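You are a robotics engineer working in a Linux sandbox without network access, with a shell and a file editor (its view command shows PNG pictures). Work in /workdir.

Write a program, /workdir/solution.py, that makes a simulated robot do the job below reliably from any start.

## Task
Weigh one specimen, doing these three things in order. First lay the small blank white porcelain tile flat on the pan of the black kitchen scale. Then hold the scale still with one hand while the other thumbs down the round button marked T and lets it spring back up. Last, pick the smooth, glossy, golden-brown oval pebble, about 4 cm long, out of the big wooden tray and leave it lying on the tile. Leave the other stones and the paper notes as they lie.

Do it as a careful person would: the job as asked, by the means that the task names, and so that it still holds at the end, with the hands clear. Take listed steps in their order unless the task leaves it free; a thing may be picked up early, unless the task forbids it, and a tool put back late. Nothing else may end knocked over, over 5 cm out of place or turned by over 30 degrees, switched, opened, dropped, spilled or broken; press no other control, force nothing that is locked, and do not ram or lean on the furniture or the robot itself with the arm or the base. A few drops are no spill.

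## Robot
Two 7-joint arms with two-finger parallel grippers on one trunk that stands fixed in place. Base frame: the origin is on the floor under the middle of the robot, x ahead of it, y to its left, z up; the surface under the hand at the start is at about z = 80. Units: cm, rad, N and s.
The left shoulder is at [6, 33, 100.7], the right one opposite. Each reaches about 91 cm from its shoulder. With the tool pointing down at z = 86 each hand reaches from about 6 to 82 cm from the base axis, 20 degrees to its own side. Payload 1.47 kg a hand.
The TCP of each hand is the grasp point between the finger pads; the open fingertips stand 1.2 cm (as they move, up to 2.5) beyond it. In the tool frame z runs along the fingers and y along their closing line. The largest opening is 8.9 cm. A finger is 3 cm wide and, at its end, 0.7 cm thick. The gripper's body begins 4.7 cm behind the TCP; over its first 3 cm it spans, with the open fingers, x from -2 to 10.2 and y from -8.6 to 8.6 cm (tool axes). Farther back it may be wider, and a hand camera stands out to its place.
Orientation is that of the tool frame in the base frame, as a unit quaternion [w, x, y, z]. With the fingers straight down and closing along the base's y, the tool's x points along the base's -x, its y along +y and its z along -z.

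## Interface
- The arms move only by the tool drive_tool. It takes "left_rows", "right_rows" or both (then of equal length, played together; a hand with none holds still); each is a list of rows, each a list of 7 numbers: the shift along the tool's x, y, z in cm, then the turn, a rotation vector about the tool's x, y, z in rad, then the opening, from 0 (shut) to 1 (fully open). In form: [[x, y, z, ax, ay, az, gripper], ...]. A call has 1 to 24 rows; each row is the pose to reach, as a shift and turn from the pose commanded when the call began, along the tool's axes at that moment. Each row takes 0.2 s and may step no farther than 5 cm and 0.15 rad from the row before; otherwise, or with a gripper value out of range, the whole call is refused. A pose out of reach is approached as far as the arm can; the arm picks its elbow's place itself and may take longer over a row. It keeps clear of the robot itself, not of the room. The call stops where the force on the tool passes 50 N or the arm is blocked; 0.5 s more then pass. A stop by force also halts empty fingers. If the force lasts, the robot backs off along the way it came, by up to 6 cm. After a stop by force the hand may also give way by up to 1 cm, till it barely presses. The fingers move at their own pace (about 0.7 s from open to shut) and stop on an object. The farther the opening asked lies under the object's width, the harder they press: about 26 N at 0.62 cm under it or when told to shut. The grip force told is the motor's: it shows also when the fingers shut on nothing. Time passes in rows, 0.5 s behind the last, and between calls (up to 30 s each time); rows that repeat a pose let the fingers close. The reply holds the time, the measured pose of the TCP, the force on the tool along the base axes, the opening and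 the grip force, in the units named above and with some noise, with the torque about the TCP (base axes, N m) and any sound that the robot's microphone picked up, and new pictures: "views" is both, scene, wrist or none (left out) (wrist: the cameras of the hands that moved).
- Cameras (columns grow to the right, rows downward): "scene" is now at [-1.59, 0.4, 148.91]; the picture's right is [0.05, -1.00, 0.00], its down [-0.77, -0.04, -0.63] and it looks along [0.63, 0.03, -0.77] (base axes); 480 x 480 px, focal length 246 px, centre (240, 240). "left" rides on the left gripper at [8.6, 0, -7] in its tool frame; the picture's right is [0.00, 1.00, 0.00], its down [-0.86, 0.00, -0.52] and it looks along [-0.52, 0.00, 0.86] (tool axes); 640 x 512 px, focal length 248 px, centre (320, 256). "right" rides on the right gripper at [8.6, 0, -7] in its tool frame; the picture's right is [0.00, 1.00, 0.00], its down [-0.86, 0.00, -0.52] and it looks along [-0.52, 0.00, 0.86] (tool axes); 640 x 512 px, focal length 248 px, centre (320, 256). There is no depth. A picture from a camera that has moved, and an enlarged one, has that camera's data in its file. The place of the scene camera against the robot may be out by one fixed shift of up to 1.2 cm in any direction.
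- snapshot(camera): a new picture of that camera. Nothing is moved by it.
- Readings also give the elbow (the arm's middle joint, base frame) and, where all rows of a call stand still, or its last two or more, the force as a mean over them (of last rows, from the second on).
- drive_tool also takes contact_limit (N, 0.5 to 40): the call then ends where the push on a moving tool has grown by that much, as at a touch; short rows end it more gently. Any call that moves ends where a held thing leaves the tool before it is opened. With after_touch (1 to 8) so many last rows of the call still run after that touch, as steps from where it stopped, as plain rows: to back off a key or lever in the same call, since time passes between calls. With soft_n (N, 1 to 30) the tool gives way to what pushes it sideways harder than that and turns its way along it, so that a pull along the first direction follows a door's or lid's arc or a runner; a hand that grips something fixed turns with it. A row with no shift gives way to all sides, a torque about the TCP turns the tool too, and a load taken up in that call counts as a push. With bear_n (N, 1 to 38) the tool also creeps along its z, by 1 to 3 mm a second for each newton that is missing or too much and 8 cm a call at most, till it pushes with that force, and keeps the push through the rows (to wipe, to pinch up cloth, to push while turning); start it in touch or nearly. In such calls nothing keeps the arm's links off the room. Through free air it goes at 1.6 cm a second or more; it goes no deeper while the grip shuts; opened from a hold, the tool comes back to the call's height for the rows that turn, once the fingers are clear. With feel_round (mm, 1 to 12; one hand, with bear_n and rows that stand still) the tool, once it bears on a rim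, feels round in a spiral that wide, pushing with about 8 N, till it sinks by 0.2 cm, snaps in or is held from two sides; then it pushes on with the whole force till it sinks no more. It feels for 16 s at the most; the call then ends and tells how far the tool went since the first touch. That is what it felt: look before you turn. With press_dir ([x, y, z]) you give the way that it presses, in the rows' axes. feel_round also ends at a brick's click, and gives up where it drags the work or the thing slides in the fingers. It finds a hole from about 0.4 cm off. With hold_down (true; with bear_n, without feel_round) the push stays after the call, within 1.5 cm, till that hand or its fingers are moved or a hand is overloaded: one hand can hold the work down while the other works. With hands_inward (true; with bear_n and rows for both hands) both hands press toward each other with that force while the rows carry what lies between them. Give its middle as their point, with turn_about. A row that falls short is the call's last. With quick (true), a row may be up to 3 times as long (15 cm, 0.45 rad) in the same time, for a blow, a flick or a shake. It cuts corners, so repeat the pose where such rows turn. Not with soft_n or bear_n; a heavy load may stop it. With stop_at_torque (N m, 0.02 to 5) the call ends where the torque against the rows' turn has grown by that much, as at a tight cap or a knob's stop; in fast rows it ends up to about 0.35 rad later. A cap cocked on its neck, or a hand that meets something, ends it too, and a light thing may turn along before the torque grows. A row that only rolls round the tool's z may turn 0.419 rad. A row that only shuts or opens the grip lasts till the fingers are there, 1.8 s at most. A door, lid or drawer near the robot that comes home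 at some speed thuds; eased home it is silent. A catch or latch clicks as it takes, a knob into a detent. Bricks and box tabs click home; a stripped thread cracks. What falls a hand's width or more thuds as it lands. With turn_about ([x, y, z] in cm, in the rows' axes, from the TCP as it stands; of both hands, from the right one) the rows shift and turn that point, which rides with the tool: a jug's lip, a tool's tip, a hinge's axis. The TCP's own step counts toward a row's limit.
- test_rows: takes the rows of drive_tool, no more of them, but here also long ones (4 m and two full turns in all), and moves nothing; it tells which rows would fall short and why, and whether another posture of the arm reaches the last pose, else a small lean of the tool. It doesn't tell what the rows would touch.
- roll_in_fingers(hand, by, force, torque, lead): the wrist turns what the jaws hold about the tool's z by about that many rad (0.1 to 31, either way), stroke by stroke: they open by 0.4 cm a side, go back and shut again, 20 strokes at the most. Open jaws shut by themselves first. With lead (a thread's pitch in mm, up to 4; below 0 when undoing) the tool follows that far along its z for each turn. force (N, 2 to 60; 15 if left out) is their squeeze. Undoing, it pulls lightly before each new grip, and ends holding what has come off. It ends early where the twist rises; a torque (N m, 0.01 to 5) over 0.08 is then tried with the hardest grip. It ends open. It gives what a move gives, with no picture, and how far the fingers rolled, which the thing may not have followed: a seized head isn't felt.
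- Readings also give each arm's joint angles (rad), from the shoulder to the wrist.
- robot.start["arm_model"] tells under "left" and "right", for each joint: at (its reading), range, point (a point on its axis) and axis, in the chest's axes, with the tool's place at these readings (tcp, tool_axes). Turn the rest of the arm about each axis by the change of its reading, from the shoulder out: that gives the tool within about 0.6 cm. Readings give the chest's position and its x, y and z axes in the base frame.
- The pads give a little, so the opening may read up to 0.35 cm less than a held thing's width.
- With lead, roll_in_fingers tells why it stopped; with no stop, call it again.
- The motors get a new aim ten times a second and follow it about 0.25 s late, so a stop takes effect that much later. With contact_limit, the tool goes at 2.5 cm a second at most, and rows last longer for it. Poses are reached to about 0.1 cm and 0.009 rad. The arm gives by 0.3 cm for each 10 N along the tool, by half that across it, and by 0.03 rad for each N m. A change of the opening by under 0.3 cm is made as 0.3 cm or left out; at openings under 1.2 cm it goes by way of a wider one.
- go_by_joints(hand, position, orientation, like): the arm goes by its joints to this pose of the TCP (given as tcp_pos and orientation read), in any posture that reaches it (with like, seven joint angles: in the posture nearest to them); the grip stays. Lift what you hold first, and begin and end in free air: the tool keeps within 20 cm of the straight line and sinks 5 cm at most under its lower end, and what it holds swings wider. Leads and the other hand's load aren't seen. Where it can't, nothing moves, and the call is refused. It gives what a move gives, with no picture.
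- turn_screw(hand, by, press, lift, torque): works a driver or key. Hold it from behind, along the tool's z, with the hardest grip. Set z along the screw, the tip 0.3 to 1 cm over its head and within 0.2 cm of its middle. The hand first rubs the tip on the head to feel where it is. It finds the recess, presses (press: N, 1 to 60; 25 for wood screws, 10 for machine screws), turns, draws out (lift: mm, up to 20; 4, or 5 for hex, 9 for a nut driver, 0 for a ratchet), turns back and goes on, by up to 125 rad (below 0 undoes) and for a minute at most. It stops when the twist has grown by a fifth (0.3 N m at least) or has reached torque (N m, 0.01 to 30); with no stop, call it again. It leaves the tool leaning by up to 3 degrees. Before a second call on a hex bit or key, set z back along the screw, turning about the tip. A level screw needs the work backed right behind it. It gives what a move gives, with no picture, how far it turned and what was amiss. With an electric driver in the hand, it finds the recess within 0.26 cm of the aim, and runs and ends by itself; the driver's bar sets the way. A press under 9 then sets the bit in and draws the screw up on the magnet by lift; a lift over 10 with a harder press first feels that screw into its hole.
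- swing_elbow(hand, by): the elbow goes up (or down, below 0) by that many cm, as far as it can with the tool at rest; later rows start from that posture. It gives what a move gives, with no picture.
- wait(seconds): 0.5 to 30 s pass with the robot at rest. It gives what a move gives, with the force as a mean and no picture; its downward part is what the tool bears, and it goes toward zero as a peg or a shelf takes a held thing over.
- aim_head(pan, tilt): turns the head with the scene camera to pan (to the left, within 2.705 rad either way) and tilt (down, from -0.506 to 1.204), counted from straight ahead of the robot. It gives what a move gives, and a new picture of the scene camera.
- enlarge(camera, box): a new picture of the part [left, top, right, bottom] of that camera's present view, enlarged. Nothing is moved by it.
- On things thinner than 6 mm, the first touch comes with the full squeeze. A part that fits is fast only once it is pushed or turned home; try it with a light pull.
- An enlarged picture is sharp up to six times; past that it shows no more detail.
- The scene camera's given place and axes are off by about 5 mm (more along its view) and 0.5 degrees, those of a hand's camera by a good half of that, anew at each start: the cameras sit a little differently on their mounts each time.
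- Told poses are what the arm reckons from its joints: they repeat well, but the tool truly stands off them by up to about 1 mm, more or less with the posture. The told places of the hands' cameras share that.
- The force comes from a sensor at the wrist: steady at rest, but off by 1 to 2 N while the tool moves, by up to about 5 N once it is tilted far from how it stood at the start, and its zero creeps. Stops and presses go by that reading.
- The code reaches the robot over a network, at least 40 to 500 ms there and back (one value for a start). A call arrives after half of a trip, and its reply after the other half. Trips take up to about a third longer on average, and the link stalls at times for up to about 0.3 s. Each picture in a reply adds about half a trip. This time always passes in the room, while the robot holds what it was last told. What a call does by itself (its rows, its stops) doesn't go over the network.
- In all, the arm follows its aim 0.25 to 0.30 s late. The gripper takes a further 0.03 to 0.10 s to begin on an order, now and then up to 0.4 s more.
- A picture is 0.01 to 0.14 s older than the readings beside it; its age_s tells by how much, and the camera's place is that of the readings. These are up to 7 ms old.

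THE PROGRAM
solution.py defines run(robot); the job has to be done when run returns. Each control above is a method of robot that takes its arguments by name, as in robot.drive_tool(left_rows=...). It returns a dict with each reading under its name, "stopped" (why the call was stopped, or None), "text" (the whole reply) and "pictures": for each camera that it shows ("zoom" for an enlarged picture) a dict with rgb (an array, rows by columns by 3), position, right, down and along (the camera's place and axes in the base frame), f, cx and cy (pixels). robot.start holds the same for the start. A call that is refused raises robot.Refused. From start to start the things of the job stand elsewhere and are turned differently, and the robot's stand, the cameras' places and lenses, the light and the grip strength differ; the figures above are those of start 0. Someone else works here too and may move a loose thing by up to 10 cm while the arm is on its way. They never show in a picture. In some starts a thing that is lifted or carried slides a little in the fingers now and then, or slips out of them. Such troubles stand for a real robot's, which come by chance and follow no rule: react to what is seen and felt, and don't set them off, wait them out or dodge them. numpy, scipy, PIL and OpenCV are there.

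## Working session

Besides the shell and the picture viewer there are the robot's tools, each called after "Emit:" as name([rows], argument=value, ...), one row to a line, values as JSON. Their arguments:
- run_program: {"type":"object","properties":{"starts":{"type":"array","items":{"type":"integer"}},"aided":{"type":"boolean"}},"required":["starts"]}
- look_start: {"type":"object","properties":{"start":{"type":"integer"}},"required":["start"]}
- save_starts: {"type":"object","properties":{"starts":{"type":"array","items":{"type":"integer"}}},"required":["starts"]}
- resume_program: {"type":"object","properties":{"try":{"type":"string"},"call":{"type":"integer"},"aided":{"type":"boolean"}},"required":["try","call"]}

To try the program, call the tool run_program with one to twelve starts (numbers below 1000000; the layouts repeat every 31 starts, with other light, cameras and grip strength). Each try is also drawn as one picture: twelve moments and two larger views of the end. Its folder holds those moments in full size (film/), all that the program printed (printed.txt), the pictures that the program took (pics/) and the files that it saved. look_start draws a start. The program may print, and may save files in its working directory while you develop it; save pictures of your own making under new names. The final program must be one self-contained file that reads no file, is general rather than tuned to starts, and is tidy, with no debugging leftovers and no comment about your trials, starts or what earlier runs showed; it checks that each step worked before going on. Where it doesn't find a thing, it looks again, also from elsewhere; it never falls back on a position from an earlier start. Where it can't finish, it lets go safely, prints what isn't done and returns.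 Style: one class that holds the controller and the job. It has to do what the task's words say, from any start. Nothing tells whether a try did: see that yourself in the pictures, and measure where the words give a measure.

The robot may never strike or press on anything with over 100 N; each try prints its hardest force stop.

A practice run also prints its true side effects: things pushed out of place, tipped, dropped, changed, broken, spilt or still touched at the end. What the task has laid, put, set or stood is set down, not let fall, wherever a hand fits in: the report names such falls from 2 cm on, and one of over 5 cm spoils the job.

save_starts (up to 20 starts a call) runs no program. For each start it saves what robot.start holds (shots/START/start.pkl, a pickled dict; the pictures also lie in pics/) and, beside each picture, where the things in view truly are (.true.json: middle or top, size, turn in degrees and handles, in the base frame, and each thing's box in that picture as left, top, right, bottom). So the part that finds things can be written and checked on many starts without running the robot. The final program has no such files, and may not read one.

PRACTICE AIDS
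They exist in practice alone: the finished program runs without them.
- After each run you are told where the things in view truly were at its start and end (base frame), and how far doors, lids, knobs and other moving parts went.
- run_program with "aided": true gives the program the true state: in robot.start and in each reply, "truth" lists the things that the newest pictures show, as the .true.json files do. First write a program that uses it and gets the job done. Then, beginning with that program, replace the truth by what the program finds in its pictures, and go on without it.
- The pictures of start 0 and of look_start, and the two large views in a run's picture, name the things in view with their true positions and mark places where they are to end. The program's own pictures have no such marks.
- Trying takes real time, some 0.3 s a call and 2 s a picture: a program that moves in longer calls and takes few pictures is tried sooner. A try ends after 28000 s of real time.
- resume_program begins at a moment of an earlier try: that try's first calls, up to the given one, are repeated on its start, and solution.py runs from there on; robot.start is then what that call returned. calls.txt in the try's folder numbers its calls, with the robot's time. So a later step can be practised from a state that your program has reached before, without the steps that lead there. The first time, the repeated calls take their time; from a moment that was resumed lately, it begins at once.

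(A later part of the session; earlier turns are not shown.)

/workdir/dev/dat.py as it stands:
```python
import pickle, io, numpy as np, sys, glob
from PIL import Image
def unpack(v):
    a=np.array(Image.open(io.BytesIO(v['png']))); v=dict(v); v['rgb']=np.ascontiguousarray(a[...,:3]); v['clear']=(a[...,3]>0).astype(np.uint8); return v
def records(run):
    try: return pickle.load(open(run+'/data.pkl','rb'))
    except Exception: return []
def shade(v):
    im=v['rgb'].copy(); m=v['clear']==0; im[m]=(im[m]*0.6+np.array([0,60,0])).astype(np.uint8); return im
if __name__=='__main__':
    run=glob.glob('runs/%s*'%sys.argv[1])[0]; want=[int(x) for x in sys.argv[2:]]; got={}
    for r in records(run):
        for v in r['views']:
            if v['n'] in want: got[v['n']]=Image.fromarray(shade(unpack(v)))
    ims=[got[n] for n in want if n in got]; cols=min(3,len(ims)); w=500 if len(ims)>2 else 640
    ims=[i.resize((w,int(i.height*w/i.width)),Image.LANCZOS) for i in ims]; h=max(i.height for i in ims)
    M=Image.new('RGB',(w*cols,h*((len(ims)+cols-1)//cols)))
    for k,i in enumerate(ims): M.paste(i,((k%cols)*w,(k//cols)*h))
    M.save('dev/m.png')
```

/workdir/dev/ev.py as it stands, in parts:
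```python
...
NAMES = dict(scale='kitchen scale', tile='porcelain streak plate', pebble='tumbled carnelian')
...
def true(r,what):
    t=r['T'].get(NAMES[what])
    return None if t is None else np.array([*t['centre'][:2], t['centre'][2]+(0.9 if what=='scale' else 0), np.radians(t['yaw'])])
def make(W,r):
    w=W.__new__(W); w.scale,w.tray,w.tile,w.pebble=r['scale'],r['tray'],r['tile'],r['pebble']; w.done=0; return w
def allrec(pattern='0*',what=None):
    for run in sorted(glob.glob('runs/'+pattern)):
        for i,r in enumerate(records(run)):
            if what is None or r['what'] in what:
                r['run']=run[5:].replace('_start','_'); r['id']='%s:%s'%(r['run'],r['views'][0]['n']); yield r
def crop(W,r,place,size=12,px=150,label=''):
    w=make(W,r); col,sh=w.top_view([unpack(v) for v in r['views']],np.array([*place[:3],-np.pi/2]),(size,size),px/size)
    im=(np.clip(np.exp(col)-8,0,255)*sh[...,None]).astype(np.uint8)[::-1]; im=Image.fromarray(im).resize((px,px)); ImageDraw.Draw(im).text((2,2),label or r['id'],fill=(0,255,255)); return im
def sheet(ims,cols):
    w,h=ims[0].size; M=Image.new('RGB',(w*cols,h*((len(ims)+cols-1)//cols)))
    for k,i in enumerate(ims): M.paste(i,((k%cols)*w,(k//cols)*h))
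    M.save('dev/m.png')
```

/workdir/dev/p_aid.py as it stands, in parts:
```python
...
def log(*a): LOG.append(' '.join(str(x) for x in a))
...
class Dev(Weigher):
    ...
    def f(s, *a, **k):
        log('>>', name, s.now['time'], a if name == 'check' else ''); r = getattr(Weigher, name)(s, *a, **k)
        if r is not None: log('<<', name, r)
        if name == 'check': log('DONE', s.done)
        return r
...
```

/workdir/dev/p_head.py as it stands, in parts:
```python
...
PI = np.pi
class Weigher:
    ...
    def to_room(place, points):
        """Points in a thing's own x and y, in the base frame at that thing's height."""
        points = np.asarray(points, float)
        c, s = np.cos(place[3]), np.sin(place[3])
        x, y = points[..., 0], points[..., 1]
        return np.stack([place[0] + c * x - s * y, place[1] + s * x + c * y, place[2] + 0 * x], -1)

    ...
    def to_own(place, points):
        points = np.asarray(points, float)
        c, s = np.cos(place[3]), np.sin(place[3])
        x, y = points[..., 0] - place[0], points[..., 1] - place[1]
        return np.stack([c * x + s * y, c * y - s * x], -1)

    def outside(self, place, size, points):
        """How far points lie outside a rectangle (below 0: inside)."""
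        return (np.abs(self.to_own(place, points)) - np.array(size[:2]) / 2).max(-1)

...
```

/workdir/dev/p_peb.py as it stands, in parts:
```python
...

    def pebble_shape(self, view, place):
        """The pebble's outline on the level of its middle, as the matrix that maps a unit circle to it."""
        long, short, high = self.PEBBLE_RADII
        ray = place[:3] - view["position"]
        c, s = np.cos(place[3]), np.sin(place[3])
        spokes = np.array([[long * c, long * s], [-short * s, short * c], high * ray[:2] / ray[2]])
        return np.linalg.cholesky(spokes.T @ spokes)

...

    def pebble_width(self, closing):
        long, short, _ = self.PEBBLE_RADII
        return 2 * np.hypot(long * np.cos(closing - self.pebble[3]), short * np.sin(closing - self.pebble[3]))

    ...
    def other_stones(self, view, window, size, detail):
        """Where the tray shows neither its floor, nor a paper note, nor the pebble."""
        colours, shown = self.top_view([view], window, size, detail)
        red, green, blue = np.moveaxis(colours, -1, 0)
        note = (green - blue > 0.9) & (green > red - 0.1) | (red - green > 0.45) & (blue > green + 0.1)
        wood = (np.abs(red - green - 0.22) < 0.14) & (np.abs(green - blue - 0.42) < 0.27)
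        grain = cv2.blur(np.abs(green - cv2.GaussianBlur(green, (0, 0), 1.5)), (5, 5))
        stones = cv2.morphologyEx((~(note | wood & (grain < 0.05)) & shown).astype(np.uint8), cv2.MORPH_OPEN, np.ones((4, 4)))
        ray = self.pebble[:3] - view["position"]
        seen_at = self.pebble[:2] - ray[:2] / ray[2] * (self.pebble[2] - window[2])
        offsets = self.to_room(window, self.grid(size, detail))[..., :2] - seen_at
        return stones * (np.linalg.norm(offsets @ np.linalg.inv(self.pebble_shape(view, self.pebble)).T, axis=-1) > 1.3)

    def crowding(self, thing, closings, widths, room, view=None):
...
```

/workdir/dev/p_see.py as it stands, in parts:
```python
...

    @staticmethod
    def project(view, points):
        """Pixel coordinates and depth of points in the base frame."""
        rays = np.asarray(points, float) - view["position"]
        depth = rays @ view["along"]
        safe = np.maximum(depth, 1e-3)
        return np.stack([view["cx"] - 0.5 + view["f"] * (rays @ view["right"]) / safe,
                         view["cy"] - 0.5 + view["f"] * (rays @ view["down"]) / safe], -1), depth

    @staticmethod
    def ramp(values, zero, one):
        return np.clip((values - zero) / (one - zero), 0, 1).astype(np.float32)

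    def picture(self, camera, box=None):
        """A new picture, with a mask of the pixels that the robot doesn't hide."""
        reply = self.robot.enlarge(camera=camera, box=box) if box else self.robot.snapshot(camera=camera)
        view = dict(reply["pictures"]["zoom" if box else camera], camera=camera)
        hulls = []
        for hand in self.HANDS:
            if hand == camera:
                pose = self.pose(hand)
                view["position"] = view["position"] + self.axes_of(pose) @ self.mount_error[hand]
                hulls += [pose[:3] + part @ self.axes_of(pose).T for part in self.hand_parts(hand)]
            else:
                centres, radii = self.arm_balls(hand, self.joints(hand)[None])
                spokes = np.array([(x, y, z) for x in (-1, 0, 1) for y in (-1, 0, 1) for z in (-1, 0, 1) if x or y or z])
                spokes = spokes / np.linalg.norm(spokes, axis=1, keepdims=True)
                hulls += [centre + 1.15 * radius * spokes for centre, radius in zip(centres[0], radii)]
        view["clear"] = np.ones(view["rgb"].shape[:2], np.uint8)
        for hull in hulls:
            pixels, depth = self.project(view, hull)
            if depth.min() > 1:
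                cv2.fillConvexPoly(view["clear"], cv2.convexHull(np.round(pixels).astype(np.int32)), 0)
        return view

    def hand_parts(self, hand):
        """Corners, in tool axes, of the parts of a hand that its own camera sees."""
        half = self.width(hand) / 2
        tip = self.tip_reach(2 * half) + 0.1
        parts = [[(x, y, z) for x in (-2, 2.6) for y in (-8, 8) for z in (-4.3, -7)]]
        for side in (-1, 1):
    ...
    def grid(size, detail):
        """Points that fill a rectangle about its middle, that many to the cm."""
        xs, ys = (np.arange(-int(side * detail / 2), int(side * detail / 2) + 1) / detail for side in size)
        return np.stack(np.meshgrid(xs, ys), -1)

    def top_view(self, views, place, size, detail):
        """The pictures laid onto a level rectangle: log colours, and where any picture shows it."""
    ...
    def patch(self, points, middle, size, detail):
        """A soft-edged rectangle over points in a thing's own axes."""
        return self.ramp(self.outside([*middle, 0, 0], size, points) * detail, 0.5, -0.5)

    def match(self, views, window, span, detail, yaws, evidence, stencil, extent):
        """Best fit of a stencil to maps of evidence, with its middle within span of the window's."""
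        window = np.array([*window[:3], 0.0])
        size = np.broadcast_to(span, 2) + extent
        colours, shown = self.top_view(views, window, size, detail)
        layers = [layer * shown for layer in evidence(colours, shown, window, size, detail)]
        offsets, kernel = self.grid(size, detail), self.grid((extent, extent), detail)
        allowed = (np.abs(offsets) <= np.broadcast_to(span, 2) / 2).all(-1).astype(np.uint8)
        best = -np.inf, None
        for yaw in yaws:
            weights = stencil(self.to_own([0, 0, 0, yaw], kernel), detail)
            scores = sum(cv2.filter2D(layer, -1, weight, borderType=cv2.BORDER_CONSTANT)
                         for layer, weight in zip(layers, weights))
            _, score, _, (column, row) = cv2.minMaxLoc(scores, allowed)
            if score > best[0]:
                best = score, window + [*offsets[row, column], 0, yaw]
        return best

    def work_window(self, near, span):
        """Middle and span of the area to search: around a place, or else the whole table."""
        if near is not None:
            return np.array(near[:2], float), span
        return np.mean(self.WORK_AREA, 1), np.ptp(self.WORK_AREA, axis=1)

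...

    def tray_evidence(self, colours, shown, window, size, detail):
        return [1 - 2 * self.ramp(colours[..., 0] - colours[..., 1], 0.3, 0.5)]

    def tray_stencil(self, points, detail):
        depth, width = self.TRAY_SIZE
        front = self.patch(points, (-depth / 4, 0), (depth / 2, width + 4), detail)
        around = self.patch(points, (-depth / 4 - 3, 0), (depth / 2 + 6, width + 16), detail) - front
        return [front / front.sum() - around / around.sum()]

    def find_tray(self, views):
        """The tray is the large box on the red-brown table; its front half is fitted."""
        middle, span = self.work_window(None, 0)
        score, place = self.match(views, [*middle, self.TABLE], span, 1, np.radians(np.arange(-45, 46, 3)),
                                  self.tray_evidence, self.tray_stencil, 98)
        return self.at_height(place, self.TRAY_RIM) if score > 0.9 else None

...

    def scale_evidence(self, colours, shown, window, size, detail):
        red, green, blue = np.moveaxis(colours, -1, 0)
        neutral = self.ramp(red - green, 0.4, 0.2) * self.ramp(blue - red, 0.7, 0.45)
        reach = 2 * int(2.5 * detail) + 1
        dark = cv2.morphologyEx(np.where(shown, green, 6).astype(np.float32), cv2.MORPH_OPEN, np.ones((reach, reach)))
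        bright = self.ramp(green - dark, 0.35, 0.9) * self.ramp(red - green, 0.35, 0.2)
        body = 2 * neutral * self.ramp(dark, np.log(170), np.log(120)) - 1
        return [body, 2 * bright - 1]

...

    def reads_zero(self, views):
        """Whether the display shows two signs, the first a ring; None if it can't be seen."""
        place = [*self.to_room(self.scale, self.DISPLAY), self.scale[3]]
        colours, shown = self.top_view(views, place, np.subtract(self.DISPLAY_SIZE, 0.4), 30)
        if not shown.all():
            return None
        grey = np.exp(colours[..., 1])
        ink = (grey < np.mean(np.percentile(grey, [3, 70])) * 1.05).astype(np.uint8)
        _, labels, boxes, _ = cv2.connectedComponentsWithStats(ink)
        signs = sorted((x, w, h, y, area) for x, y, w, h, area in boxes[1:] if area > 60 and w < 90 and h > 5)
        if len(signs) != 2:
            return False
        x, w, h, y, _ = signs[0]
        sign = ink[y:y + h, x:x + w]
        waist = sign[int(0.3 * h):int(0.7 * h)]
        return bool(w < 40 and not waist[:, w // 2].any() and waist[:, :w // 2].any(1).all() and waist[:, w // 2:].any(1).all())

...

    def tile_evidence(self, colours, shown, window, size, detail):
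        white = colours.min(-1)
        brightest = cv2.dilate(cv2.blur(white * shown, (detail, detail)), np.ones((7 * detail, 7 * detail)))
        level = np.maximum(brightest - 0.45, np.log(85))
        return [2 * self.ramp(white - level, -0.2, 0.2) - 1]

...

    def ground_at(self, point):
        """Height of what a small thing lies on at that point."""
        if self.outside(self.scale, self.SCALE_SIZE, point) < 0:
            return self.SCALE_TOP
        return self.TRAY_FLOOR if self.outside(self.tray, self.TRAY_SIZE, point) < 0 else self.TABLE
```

View /workdir/dev/m.png

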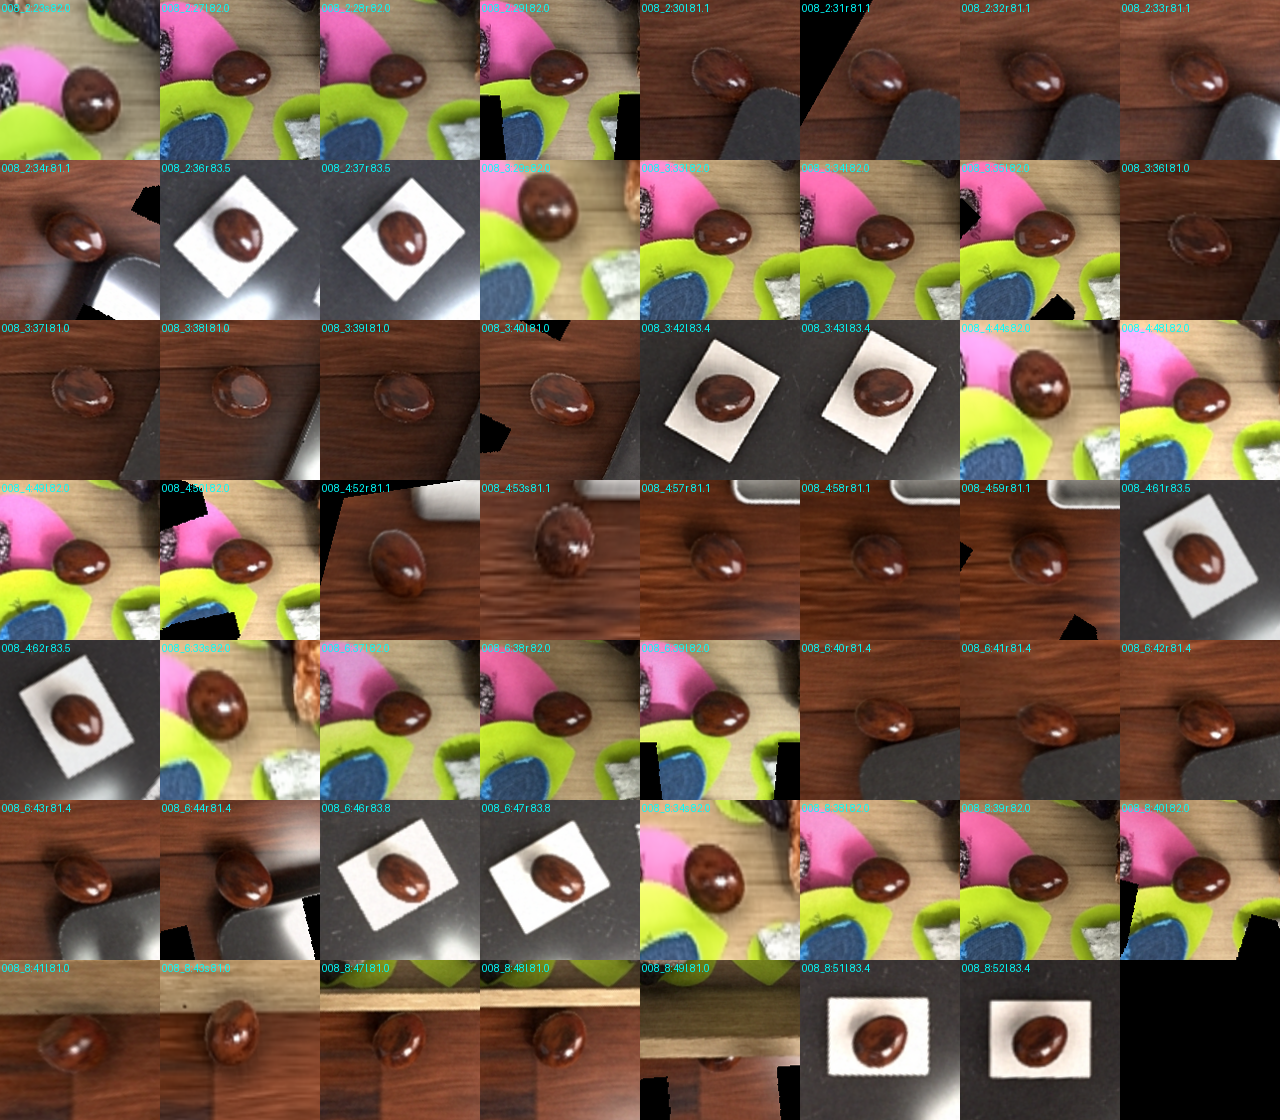

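```bash
cd /workdir && python3 - <<'E'
p='dev/p_see.py'; s=open(p).read()
def between(a,b,new):
    global s
    i=s.index(a); j=s.index(b,i) if b else len(s); s=s[:i]+new+s[j:]
between('    def match(','    def work_window(','''    @staticmethod
    def slopes(image, blur):
        """The steepness of a picture per pixel, and the direction of its edges as a doubled angle."""
        image = np.atleast_3d(cv2.GaussianBlur(image, (0, 0), blur))
        across, along = np.gradient(image, axis=(1, 0))
        direction = np.array([(across ** 2 - along ** 2).sum(-1), (2 * across * along).sum(-1)])
        square = (across ** 2 + along ** 2).sum(-1)
        return np.sqrt(square), direction / (square + 1e-9)

    def edges(self, image, shown, zero, one):
        """Two maps of evidence for edges, which an outline's two weights turn into support for it."""
        steepness, direction = self.slopes(image, 0.8)
        return list(direction * self.ramp(steepness, zero, one) * cv2.erode(shown.astype(np.uint8), np.ones((5, 5))))

    def outline(self, shape, weight):
        steepness, direction = self.slopes(shape, 0.5)
        return list(weight * direction * steepness / steepness.sum())

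    def match(self, views, window, span, detail, yaws, evidence, stencil, extent, count=1):
        """The best fits (score, place) of a stencil to maps of evidence, within span around the window's middle."""
        window = np.array([*window[:3], 0.0])
        size = np.broadcast_to(span, 2) + extent
        colours, shown = self.top_view(views, window, size, detail)
        layers = [(layer * shown).astype(np.float32) for layer in evidence(colours, shown, detail)]
        offsets, kernel = self.grid(size, detail), self.grid((extent, extent), detail)
        best, turn = np.full(shown.shape, -np.inf), np.zeros(shown.shape)
        for yaw in yaws:
            weights = stencil(self.to_own([0, 0, 0, yaw], kernel), window + [0, 0, 0, yaw], detail)
            scores = sum(cv2.filter2D(layer, -1, weight, borderType=cv2.BORDER_CONSTANT)
                         for layer, weight in zip(layers, weights))
            turn[scores > best] = yaw
            best = np.maximum(best, scores)
        best[(np.abs(offsets) > np.broadcast_to(span, 2) / 2).any(-1)] = -np.inf
        fits = []
        for _ in range(count):
            peak = np.unravel_index(np.argmax(best), best.shape)
            fits.append((best[peak], window + [*offsets[peak], 0, turn[peak]]))
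            best[np.linalg.norm(offsets - offsets[peak], axis=-1) < extent / 4] = -np.inf
        return fits

    @staticmethod
    def best_of(fits):
        return max(fits, key=lambda fit: fit[0])

''')
s=s.replace('def tray_evidence(self, colours, shown, window, size, detail)','def tray_evidence(self, colours, shown, detail)')
s=s.replace('def tray_stencil(self, points, detail)','def tray_stencil(self, points, place, detail)')
s=s.replace('self.tray_evidence, self.tray_stencil, 98)','self.tray_evidence, self.tray_stencil, 98)[0]')
between('    def scale_evidence(','    def reads_zero(','''    def scale_evidence(self, colours, shown, detail):
        red, green, blue = np.moveaxis(colours, -1, 0)
        neutral = self.ramp(red - green, 0.4, 0.2) * self.ramp(blue - red, 0.7, 0.45)
        reach = 2 * int(2.5 * detail) + 1
        dark = cv2.morphologyEx(np.where(shown, green, 6).astype(np.float32), cv2.MORPH_OPEN, np.ones((reach, reach)))
        bright = self.ramp(green - dark, 0.35, 0.9) * self.ramp(red - green, 0.35, 0.2)
        glare = self.ramp(green, np.log(130), np.log(190))
        body = neutral * (2 - glare) - 1
        return [body, 2 * bright - 1, *self.edges(np.dstack([red - green, 0.3 * green]), shown, 0.03, 0.1)]

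    def scale_stencil(self, points, place, detail):
        body = self.patch(points, (0, 0), self.SCALE_SIZE, detail)
        rim = body - self.patch(points, (0, 0), np.subtract(self.SCALE_SIZE, 4), detail)
        around = self.patch(points, (0, 0), np.add(self.SCALE_SIZE, 4), detail) - body
        display = self.patch(points, self.DISPLAY, self.DISPLAY_SIZE, detail)
        frame = self.patch(points, self.DISPLAY, np.add(self.DISPLAY_SIZE, 1.8), detail) - display
        return [0.5 * body / body.sum() + 0.5 * rim / rim.sum() - around / around.sum(),
                0.5 * (display / display.sum() - frame / frame.sum()),
                *np.add(self.outline(body, 1.2), self.outline(display, 0.4))]

    def fit_scale(self, views, place, span):
        """Score and place of the scale, fitted finely close to a place."""
        yaws = place[3] + np.radians(np.arange(-4, 4.1, 0.67))
        return self.match(views, place, span, 8, yaws, self.scale_evidence, self.scale_stencil, 35)[0]

    def best_scale(self, views, near):
        middle, span = self.work_window(near, 28)
        rough = self.match(views, [*middle, self.SCALE_TOP], span, 2, np.radians(np.arange(0, 360, 4)),
                           self.scale_evidence, self.scale_stencil, 35)[0][1]
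        return self.best_of([self.fit_scale(views, rough + [0, 0, 0, turn], 2) for turn in (0, PI)])

    def find_scale(self, views, near=None):
        """The scale is a dark grey slab with a bright display at one end."""
        score, place = self.best_scale(views, near)
        return place if score > 2.4 else None

''')
between('    def tile_evidence(','    def ground_at(','''    def tile_evidence(self, colours, shown, detail):
        white = colours.min(-1)
        brightest = cv2.dilate(cv2.blur(white * shown, (detail, detail)), np.ones((7 * detail, 7 * detail)))
        level = np.maximum(brightest - 0.6, np.log(85))
        return [2 * self.ramp(white - level, -0.2, 0.2) - 1, *self.edges(white, shown, 0.06, 0.16)]

    def tile_stencil(self, points, place, detail):
        """The middle of the face counts little, since the pebble may lie on it."""
        face = self.patch(points, (0, 0), np.add(self.TILE_SIZE[:2], 0.1), detail)
        around = self.patch(points, (0, 0), np.add(self.TILE_SIZE[:2], 2.1), detail) - face
        border = face - 0.7 * self.patch(points, (0, 0), np.subtract(self.TILE_SIZE[:2], 1.8), detail)
        return [0.5 * (border / border.sum() - around / around.sum()), *self.outline(face, 1.0)]

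    def best_tile(self, views, near):
        middle, span = self.work_window(near, 30)
        fit = self.tile_evidence, self.tile_stencil, 12
        fits = []
        for ground in (self.TABLE, self.SCALE_TOP):
            window = [*middle, ground + self.TILE_SIZE[2] / 2]
            for _, rough in self.match(views, window, span, 4, np.radians(np.arange(0, 180, 7.5)), *fit, count=3):
                if abs(self.outside(self.scale, self.SCALE_SIZE, rough)) < 1.5 or self.ground_at(rough) == ground:
                    fits += self.match(views, rough, 1.2, 10, rough[3] + np.radians(np.arange(-7, 7.1, 1)), *fit)
        return self.best_of(fits + [(0, None)])

    def find_tile(self, views, near=None):
        """The tile is a small, sharp-edged white rectangle on the table or on the scale."""
        score, place = self.best_tile(views, near)
        return place if score > 1.05 else None

''')
between('    def ground_at(',None,'''    def ground_at(self, point, margin=0):
        """Height of what a small thing lies on at that point."""
        if self.outside(self.scale, self.SCALE_SIZE, point) < -margin:
            return self.SCALE_TOP
        return self.TRAY_FLOOR if self.outside(self.tray, self.TRAY_SIZE, point) < 0 else self.TABLE
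''')
open(p,'w').write(s)

p='dev/p_peb.py'; s=open(p).read()
between('    def pebble_shape(','    def pebble_width(','''    def pebble_spread(self, view, place, points):
        """How far out points (in the pebble's own axes) lie, as the camera sees them: 1 on its outline."""
        long, short, high = self.PEBBLE_RADII
        slant = self.to_own(place, view["position"]) / (view["position"][2] - place[2])
        spokes = np.array([[long, 0], [0, short], high * slant])
        return np.linalg.norm(points @ np.linalg.inv(np.linalg.cholesky(spokes.T @ spokes)).T, axis=-1)

    def pebble_evidence(self, colours, shown, detail):
        red, green, blue = np.moveaxis(colours, -1, 0)
        amber = (self.ramp(red - green, 0.2, 0.45) * self.ramp(green - blue, -0.15, 0.0)
                 * self.ramp(green, np.log(130), np.log(90)))
        rough = self.ramp(self.slopes(red, 0.06 * detail)[0] * detail, 0.8, 1.6)
        return [2 * amber - 1, rough, *self.edges(colours, shown, 0.02, 0.07)]

    def pebble_stencil(self, view):
        def stencil(points, place, detail):
            spread = self.pebble_spread(view, place, points)
            body = self.ramp((spread - 1) * 1.7 * detail, 0.8, -0.8)
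            core, around = 1.0 * (spread < 0.8), 1.0 * (np.abs(spread - 1.3) < 0.15)
            return [0.6 * core / core.sum() - 0.25 * around / around.sum(), -0.8 * core / core.sum(), *self.outline(body, 1.3)]
        return stencil

    def rest_height(self, point):
        """Height of the pebble's middle, were it to lie at that point."""
        on_tile = self.tile is not None and self.outside(self.tile, self.TILE_SIZE, point) < 0
        return self.ground_at(point) + on_tile * self.TILE_SIZE[2] + self.PEBBLE_RADII[2]

    def pebble_fits(self, views, near):
        """Places that look like the pebble, with their scores."""
        middle, span = self.work_window(near, 30)
        parts = np.ceil(np.broadcast_to(span, 2) / 32)
        fit = self.pebble_evidence, self.pebble_stencil(views[0]), 8
        yaws, eye = np.arange(12) * PI / 12, views[0]["position"]
        rough = []
        for index in np.ndindex(*parts.astype(int)):
            window = [*middle + span * ((np.array(index) + 0.5) / parts - 0.5), self.SCALE_TOP + 0.4]
            rough += self.match(views, window, span / parts, 6, yaws, *fit, count=4)
        fits = []
        for _, place in sorted(rough, key=lambda found: -found[0])[:6]:
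            for _ in range(2):
                place = eye + (place[:3] - eye) * (self.rest_height(place) - eye[2]) / (place[2] - eye[2])
            fits += self.match(views, place, 1.2, 10, yaws, *fit)
        return fits

    def find_pebble(self, views, near=None):
        """The pebble is a smooth, dark amber oval."""
        score, place = self.best_of(self.pebble_fits(views, near))
        return place if score > 0.8 else None

''')
s=s.replace('''        offsets = self.to_room(window, self.grid(size, detail))[..., :2] - seen_at
        return stones * (np.linalg.norm(offsets @ np.linalg.inv(self.pebble_shape(view, self.pebble)).T, axis=-1) > 1.3)
''','''        points = self.to_own([*seen_at, 0, self.pebble[3]], self.to_room(window, self.grid(size, detail)))
        return stones * (self.pebble_spread(view, self.pebble, points) > 1.3)
''')
open(p,'w').write(s)
E
cat > dev/e_peb.py <<'E'
import sys; sys.path.insert(0,'dev')
from ev import *
W=core(); ims=[]; rows={}
t0=time.time()
for r in allrec(sys.argv[1],('pebble','extra')):
    t=true(r,'pebble'); w=make(W,r); views=[unpack(v) for v in r['views']]; near=r['near']
    if w.tile is None: w.tile=true(r,'tile')
    fits=w.pebble_fits(views,near); cam=views[0]['camera']
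    tol=3.5 if cam=='scene' else 1.2
    good=[f for f in fits if t is not None and np.linalg.norm((f[1]-t)[:2])<tol]; bad=[f for f in fits if not any(f is g for g in good)]
    g=w.best_of(good+[(0,None)]); b=w.best_of(bad+[(-9,None)])
    inwin=t is not None and (near is None or np.abs(t[:2]-near[:2]).max()<14.5)
    kind=('scene' if cam=='scene' else 'wrist')+' '+('absent' if not inwin else {80:'table',80.8:'tray',81.8:'scale'}[round(w.ground_at(t),1)])
    err=np.r_[(g[1]-t)[:3],(np.degrees(g[1][3]-t[3])+90)%180-90] if g[1] is not None else np.zeros(4)
    rows.setdefault(kind,[]).append((r['id'],g[0],b[0],err))
    if b[1] is not None: ims.append((b[0],crop(W,r,b[1],8,128,'%s%s %.2f'%(r['id'],cam[0],b[0]))))
for k,v in sorted(rows.items()):
    E=np.array([x[3] for x in v])
    print(k,len(v),'err max',np.abs(E).max(0),'mean',E.mean(0)); print('   true ',np.sort([x[1] for x in v])[:22]); print('   false',np.sort([x[2] for x in v])[::-1][:14])
    print('   worst',[(x[0],round(float(x[1]),2),round(float(x[2]),2)) for x in sorted(v,key=lambda x:x[1]-x[2])[:4]])
ims.sort(key=lambda x:-x[0]); sheet([i for _,i in ims[:30]],10); print(time.time()-t0)
E
python3 dev/e_peb.py '00[78]*'
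```

```text
scene table 2 err max [ 0.23  0.36  0.15 25.  ] mean [ 0.11  0.18  0.08 12.5 ]
   true  [0.   1.11]
   false [1.15 1.13]
   worst [('008_4:53', 0.0, 1.13), ('008_8:43', 1.11, 1.15)]
scene tray 8 err max [ 1.98  1.62  0.05 30.  ] mean [  0.32  -0.02  -0.05 -18.75]
   true  [1.5  1.55 1.65 1.66 1.72 1.73 1.73 1.75]
   false [1.42 1.24 1.17 1.14 1.13 1.07 1.06 1.03]
   worst [('008_3:29', 1.66, 1.42), ('007_1:31', 1.5, 1.06), ('007_7:25', 1.72, 1.24), ('008_4:44', 1.65, 1.14)]
wrist absent 7 err max [0. 0. 0. 0.] mean [0. 0. 0. 0.]
   true  [0 0 0 0 0 0 0]
   false [1.01 0.98 0.98 0.93 0.93 0.91 0.9 ]
   worst [('007_1:30', 0.0, 1.01), ('008_8:41', 0.0, 0.98), ('007_5:18', 0.0, 0.98), ('008_4:51', 0.0, 0.93)]
wrist scale 13 err max [ 0.51  0.25  0.25 14.  ] mean [ 0.11 -0.    0.03  1.46]
   true  [1.36 1.51 1.6  1.63 1.63 1.64 1.68 1.69 1.7  1.71 1.71 1.73 1.74]
   false [1.03 1.03 1.   0.99 0.98 0.97 0.96 0.96 0.96 0.95 0.95 0.92 0.91]
   worst [('008_6:47', 1.36, 1.03), ('008_6:46', 1.51, 0.99), ('008_2:36', 1.6, 0.96), ('008_2:37', 1.63, 0.97)]
wrist table 21 err max [ 0.63  0.52  0.25 28.  ] mean [ 0.07 -0.02 -0.01 -4.67]
   true  [0.   0.   0.   0.   0.   0.   0.   0.   0.   0.83 0.83 0.89 0.93 0.94 0.95 0.99 1.05 1.05 1.09 1.11 1.13]
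   false [1.09 1.07 1.03 0.99 0.98 0.97 0.97 0.97 0.96 0.95 0.95 0.95 0.93 0.92]
   worst [('008_6:40', 0.0, 0.97), ('008_2:31', 0.0, 0.97), ('008_3:37', 0.0, 0.97), ('008_2:30', 0.0, 0.95)]
wrist tray 21 err max [ 0.46  0.36  0.05 15.  ] mean [ 0.14 -0.05 -0.05  1.43]
   true  [1.57 1.57 1.61 1.61 1.63 1.64 1.65 1.65 1.66 1.67 1.68 1.68 1.68 1.68 1.71 1.71 1.72 1.73 1.74 1.78 1.79]
   false [1.   1.   0.97 0.93 0.93 0.88 0.85 0.8  0.77 0.76 0.75 0.7  0.69 0.68]
   worst [('007_1:36', 1.57, 1.0), ('008_6:39', 1.57, 0.97), ('007_7:30', 1.61, 1.0), ('008_2:29', 1.61, 0.93)]
52.84218406677246
```

View /workdir/dev/m.png

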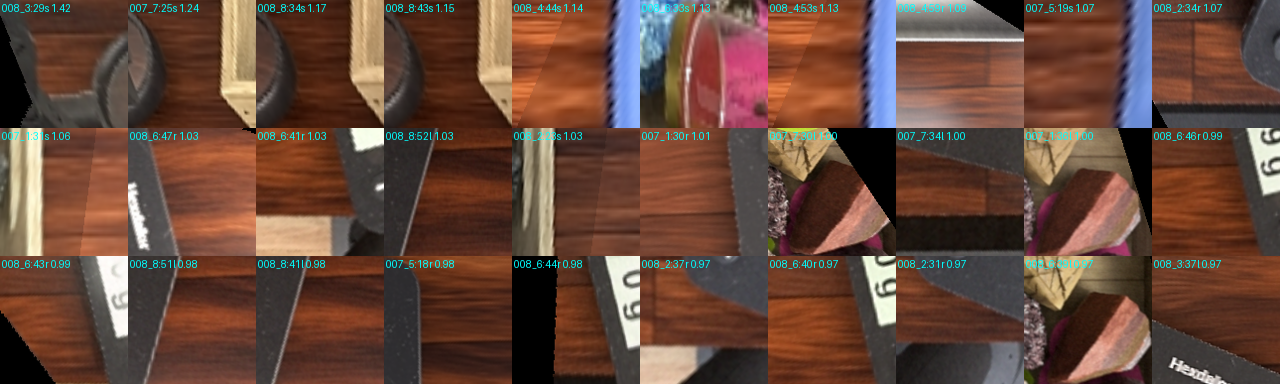

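```bash
cd /workdir && cat > dev/e_tile.py <<'E'
import sys; sys.path.insert(0,'dev')
from ev import *
W=core(); ims=[]; rows={}; t0=time.time(); seen=set()
for r in allrec(sys.argv[1],('tile','extra')):
    t=true(r,'tile'); w=make(W,r); views=[unpack(v) for v in r['views']]; near=r['near']; cam=views[0]['camera']
    if len(views)==2: views=views[:1]
    sc,pl=w.best_tile(views,near)
    inwin=t is not None and (near is None or np.abs(t[:2]-near[:2]).max()<15.3)
    if inwin and cam!='scene':
        inwin=w.top_view(views,t,(6.5,5),2)[1].mean()>0.5
    tilt=r['T'].get(NAMES['tile'],{}).get('tilt',0) or 0
    ok=pl is not None and t is not None and np.linalg.norm((pl-t)[:2])<(3 if cam=='scene' else 1.5)
    kind=('scene' if cam=='scene' else 'wrist')+' '+('absent' if not inwin else 'tilted' if tilt>4 else 'table' if t[2]<81 else 'scale')
    err=np.r_[(pl-t)[:3],(np.degrees(pl[3]-t[3])+90)%180-90] if ok else np.zeros(4)
    rows.setdefault(kind,[]).append((r['id'],sc,ok,err))
    if pl is not None and (not ok and (inwin or sc>0.6) or ok and sc<1.2): ims.append((abs(sc-1),crop(W,r,pl,14,128,'%s%s %.2f%s'%(r['id'][1:],cam[0],sc,'' if ok else 'X'))))
for k,v in sorted(rows.items()):
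    E=np.array([x[3] for x in v])
    print(k,len(v),'err max',np.abs(E).max(0),'rms',np.sqrt((E**2).mean(0))); print('   right',np.sort([x[1] for x in v if x[2]])[:16]); print('   wrong',[(x[0],round(float(x[1]),2)) for x in sorted(v,key=lambda x:-x[1]) if not x[2]][:6])
ims.sort(key=lambda x:x[0])
if ims: sheet([i for _,i in ims[:30]],10)
print(time.time()-t0)
E
cat > dev/e_scale.py <<'E'
import sys; sys.path.insert(0,'dev')
from ev import *
W=core(); rows={}; t0=time.time(); rng=np.random.default_rng(0); last=None; mv=[]
for r in allrec(sys.argv[1],('scale',)):
    t=true(r,'scale'); w=make(W,r); views=[unpack(v) for v in r['views']]; near=r['near']; cam=views[0]['camera']
    if len(views)==2: views=views[:1]
    key=np.round(views[0]['position']*0.7)
    rows.setdefault('_',{}); 
    if (r['run'],tuple(key)) in rows['_'] or t is None: continue
    rows['_'][(r['run'],tuple(key))]=1
    sc,pl=w.best_scale(views,near)
    err=np.r_[(pl-t)[:2],(np.degrees(pl[3]-t[3])+180)%360-180]
    ok=np.abs(err[:2]).max()<(3 if cam=='scene' else 1) and abs(err[2])<5
    kind='scene' if cam=='scene' else 'high' if views[0]['position'][2]>103 else 'low'
    rows.setdefault(kind,[]).append((r['id'],sc,ok,err))
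    if kind=='low':
        same=w.fit_scale(views,t+[*rng.normal(0,0.15,2),0,0],1.0)[0]; gains=[]
        for d in (2,3,6,9):
            a=rng.uniform(0,6.28); gains.append(sc-w.fit_scale(views,t+[d*np.cos(a),d*np.sin(a),0,0],1.0)[0])
        mv.append([sc-same,*gains])
del rows['_']
for k,v in sorted(rows.items()):
    E=np.array([x[3] for x in v if x[2]])
    print(k,len(v),'err max',np.abs(E).max(0),'rms',np.sqrt((E**2).mean(0))); print('   right',np.sort([x[1] for x in v if x[2]])[:16]); print('   wrong',[(x[0],round(float(x[1]),2),np.round(x[3],1)) for x in sorted(v,key=lambda x:-x[1]) if not x[2]][:6])
mv=np.array(mv); print('gain if unmoved',np.sort(mv[:,0])[::-1][:8])
for k,d in enumerate((2,3,6,9)): print('gain if moved',d,np.sort(mv[:,k+1])[:10])
print(time.time()-t0)
E
(python3 dev/e_scale.py '00[678]*' > dev/o1.txt &  python3 dev/e_tile.py '00[678]*' > dev/o2.txt; wait); cat dev/o1.txt dev/o2.txt
```

```text
high 52 err max [0.45 0.6  1.03] rms [0.2  0.21 0.46]
   right [2.8  2.92 2.95 2.97 3.03 3.04 3.04 3.05 3.11 3.12 3.12 3.13 3.13 3.14 3.14 3.15]
   wrong []
low 39 err max [0.98 0.6  1.36] rms [0.25 0.23 0.68]
   right [1.11 1.27 1.51 1.73 1.75 1.9  1.96 1.97 1.98 1.98 2.01 2.15 2.16 2.21 2.21 2.28]
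   wrong [('007_5:14', 1.51, array([  -0. ,   -0.1, -179.6])), ('007_5:25', 1.48, array([ -0.2,  -0.1, 179.7])), ('006_0:23', 1.37, array([  0.4,   0.1, 179.7])), ('008_3:27', 1.36, array([ 7.8, -3.8, -1.6])), ('008_0:22', 1.19, array([ 0.6, -3.1, 90. ])), ('007_7:22', 0.99, array([ -1.5,  -2.3, -98.3]))]
scene 10 err max [1.33 1.28 0.69] rms [0.81 0.68 0.47]
   right [3.27 3.34 3.34 3.67 3.72 3.78 3.84 3.89 3.89 3.91]
   wrong []
gain if unmoved [0.2  0.11 0.1  0.09 0.09 0.08 0.04 0.04]
gain if moved 2 [0.29 0.38 0.41 0.45 0.47 0.48 0.5  0.51 0.55 0.55]
gain if moved 3 [0.25 0.46 0.47 0.55 0.56 0.65 0.68 0.76 0.98 0.98]
gain if moved 6 [0.49 0.63 0.69 0.73 0.75 0.78 0.81 0.87 0.89 0.94]
gain if moved 9 [0.47 0.67 0.72 0.94 0.97 0.98 1.02 1.09 1.14 1.21]
253.1025972366333
scene table 18 err max [1.4 1.7 0.  1. ] rms [0.67 0.88 0.   0.6 ]
   right [1.48 1.55 1.56 1.57 1.59 1.59 1.59 1.61 1.62 1.65 1.75 1.79 1.81 1.82 1.82 1.86]
   wrong []
scene tilted 2 err max [1.65 1.05 1.2  4.  ] rms [1.25 0.79 1.1  3.54]
   right [1.5  1.52]
   wrong []
wrist absent 30 err max [0.3  0.29 1.   3.5 ] rms [0.07 0.07 0.18 0.72]
   right [0.72 0.72 0.85 0.9  1.61 1.68 1.7 ]
   wrong [('006_0:12', 0.98), ('008_3:6', 0.95), ('008_4:6', 0.88), ('007_1:18', 0.88), ('008_0:6', 0.88), ('006_0:6', 0.85)]
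wrist scale 86 err max [0.4  0.45 0.   1.  ] rms [0.22 0.16 0.   0.32]
   right [1.07 1.35 1.38 1.57 1.6  1.64 1.73 1.73 1.76 1.76 1.76 1.77 1.77 1.77 1.77 1.78]
   wrong [('008_6:42', 0.99)]
wrist table 42 err max [0.38 0.5  0.   1.  ] rms [0.16 0.19 0.   0.56]
   right [1.28 1.57 1.57 1.63 1.69 1.7  1.81 1.82 1.83 1.83 1.84 1.84 1.87 1.87 1.87 1.87]
   wrong []
wrist tilted 35 err max [ 0.7  0.7  1.5 10. ] rms [0.33 0.35 1.01 4.18]
   right [1.06 1.13 1.14 1.14 1.15 1.18 1.19 1.19 1.2  1.2  1.21 1.22 1.24 1.25 1.25 1.26]
   wrong [('008_3:22', 1.24)]
135.56697010993958
```

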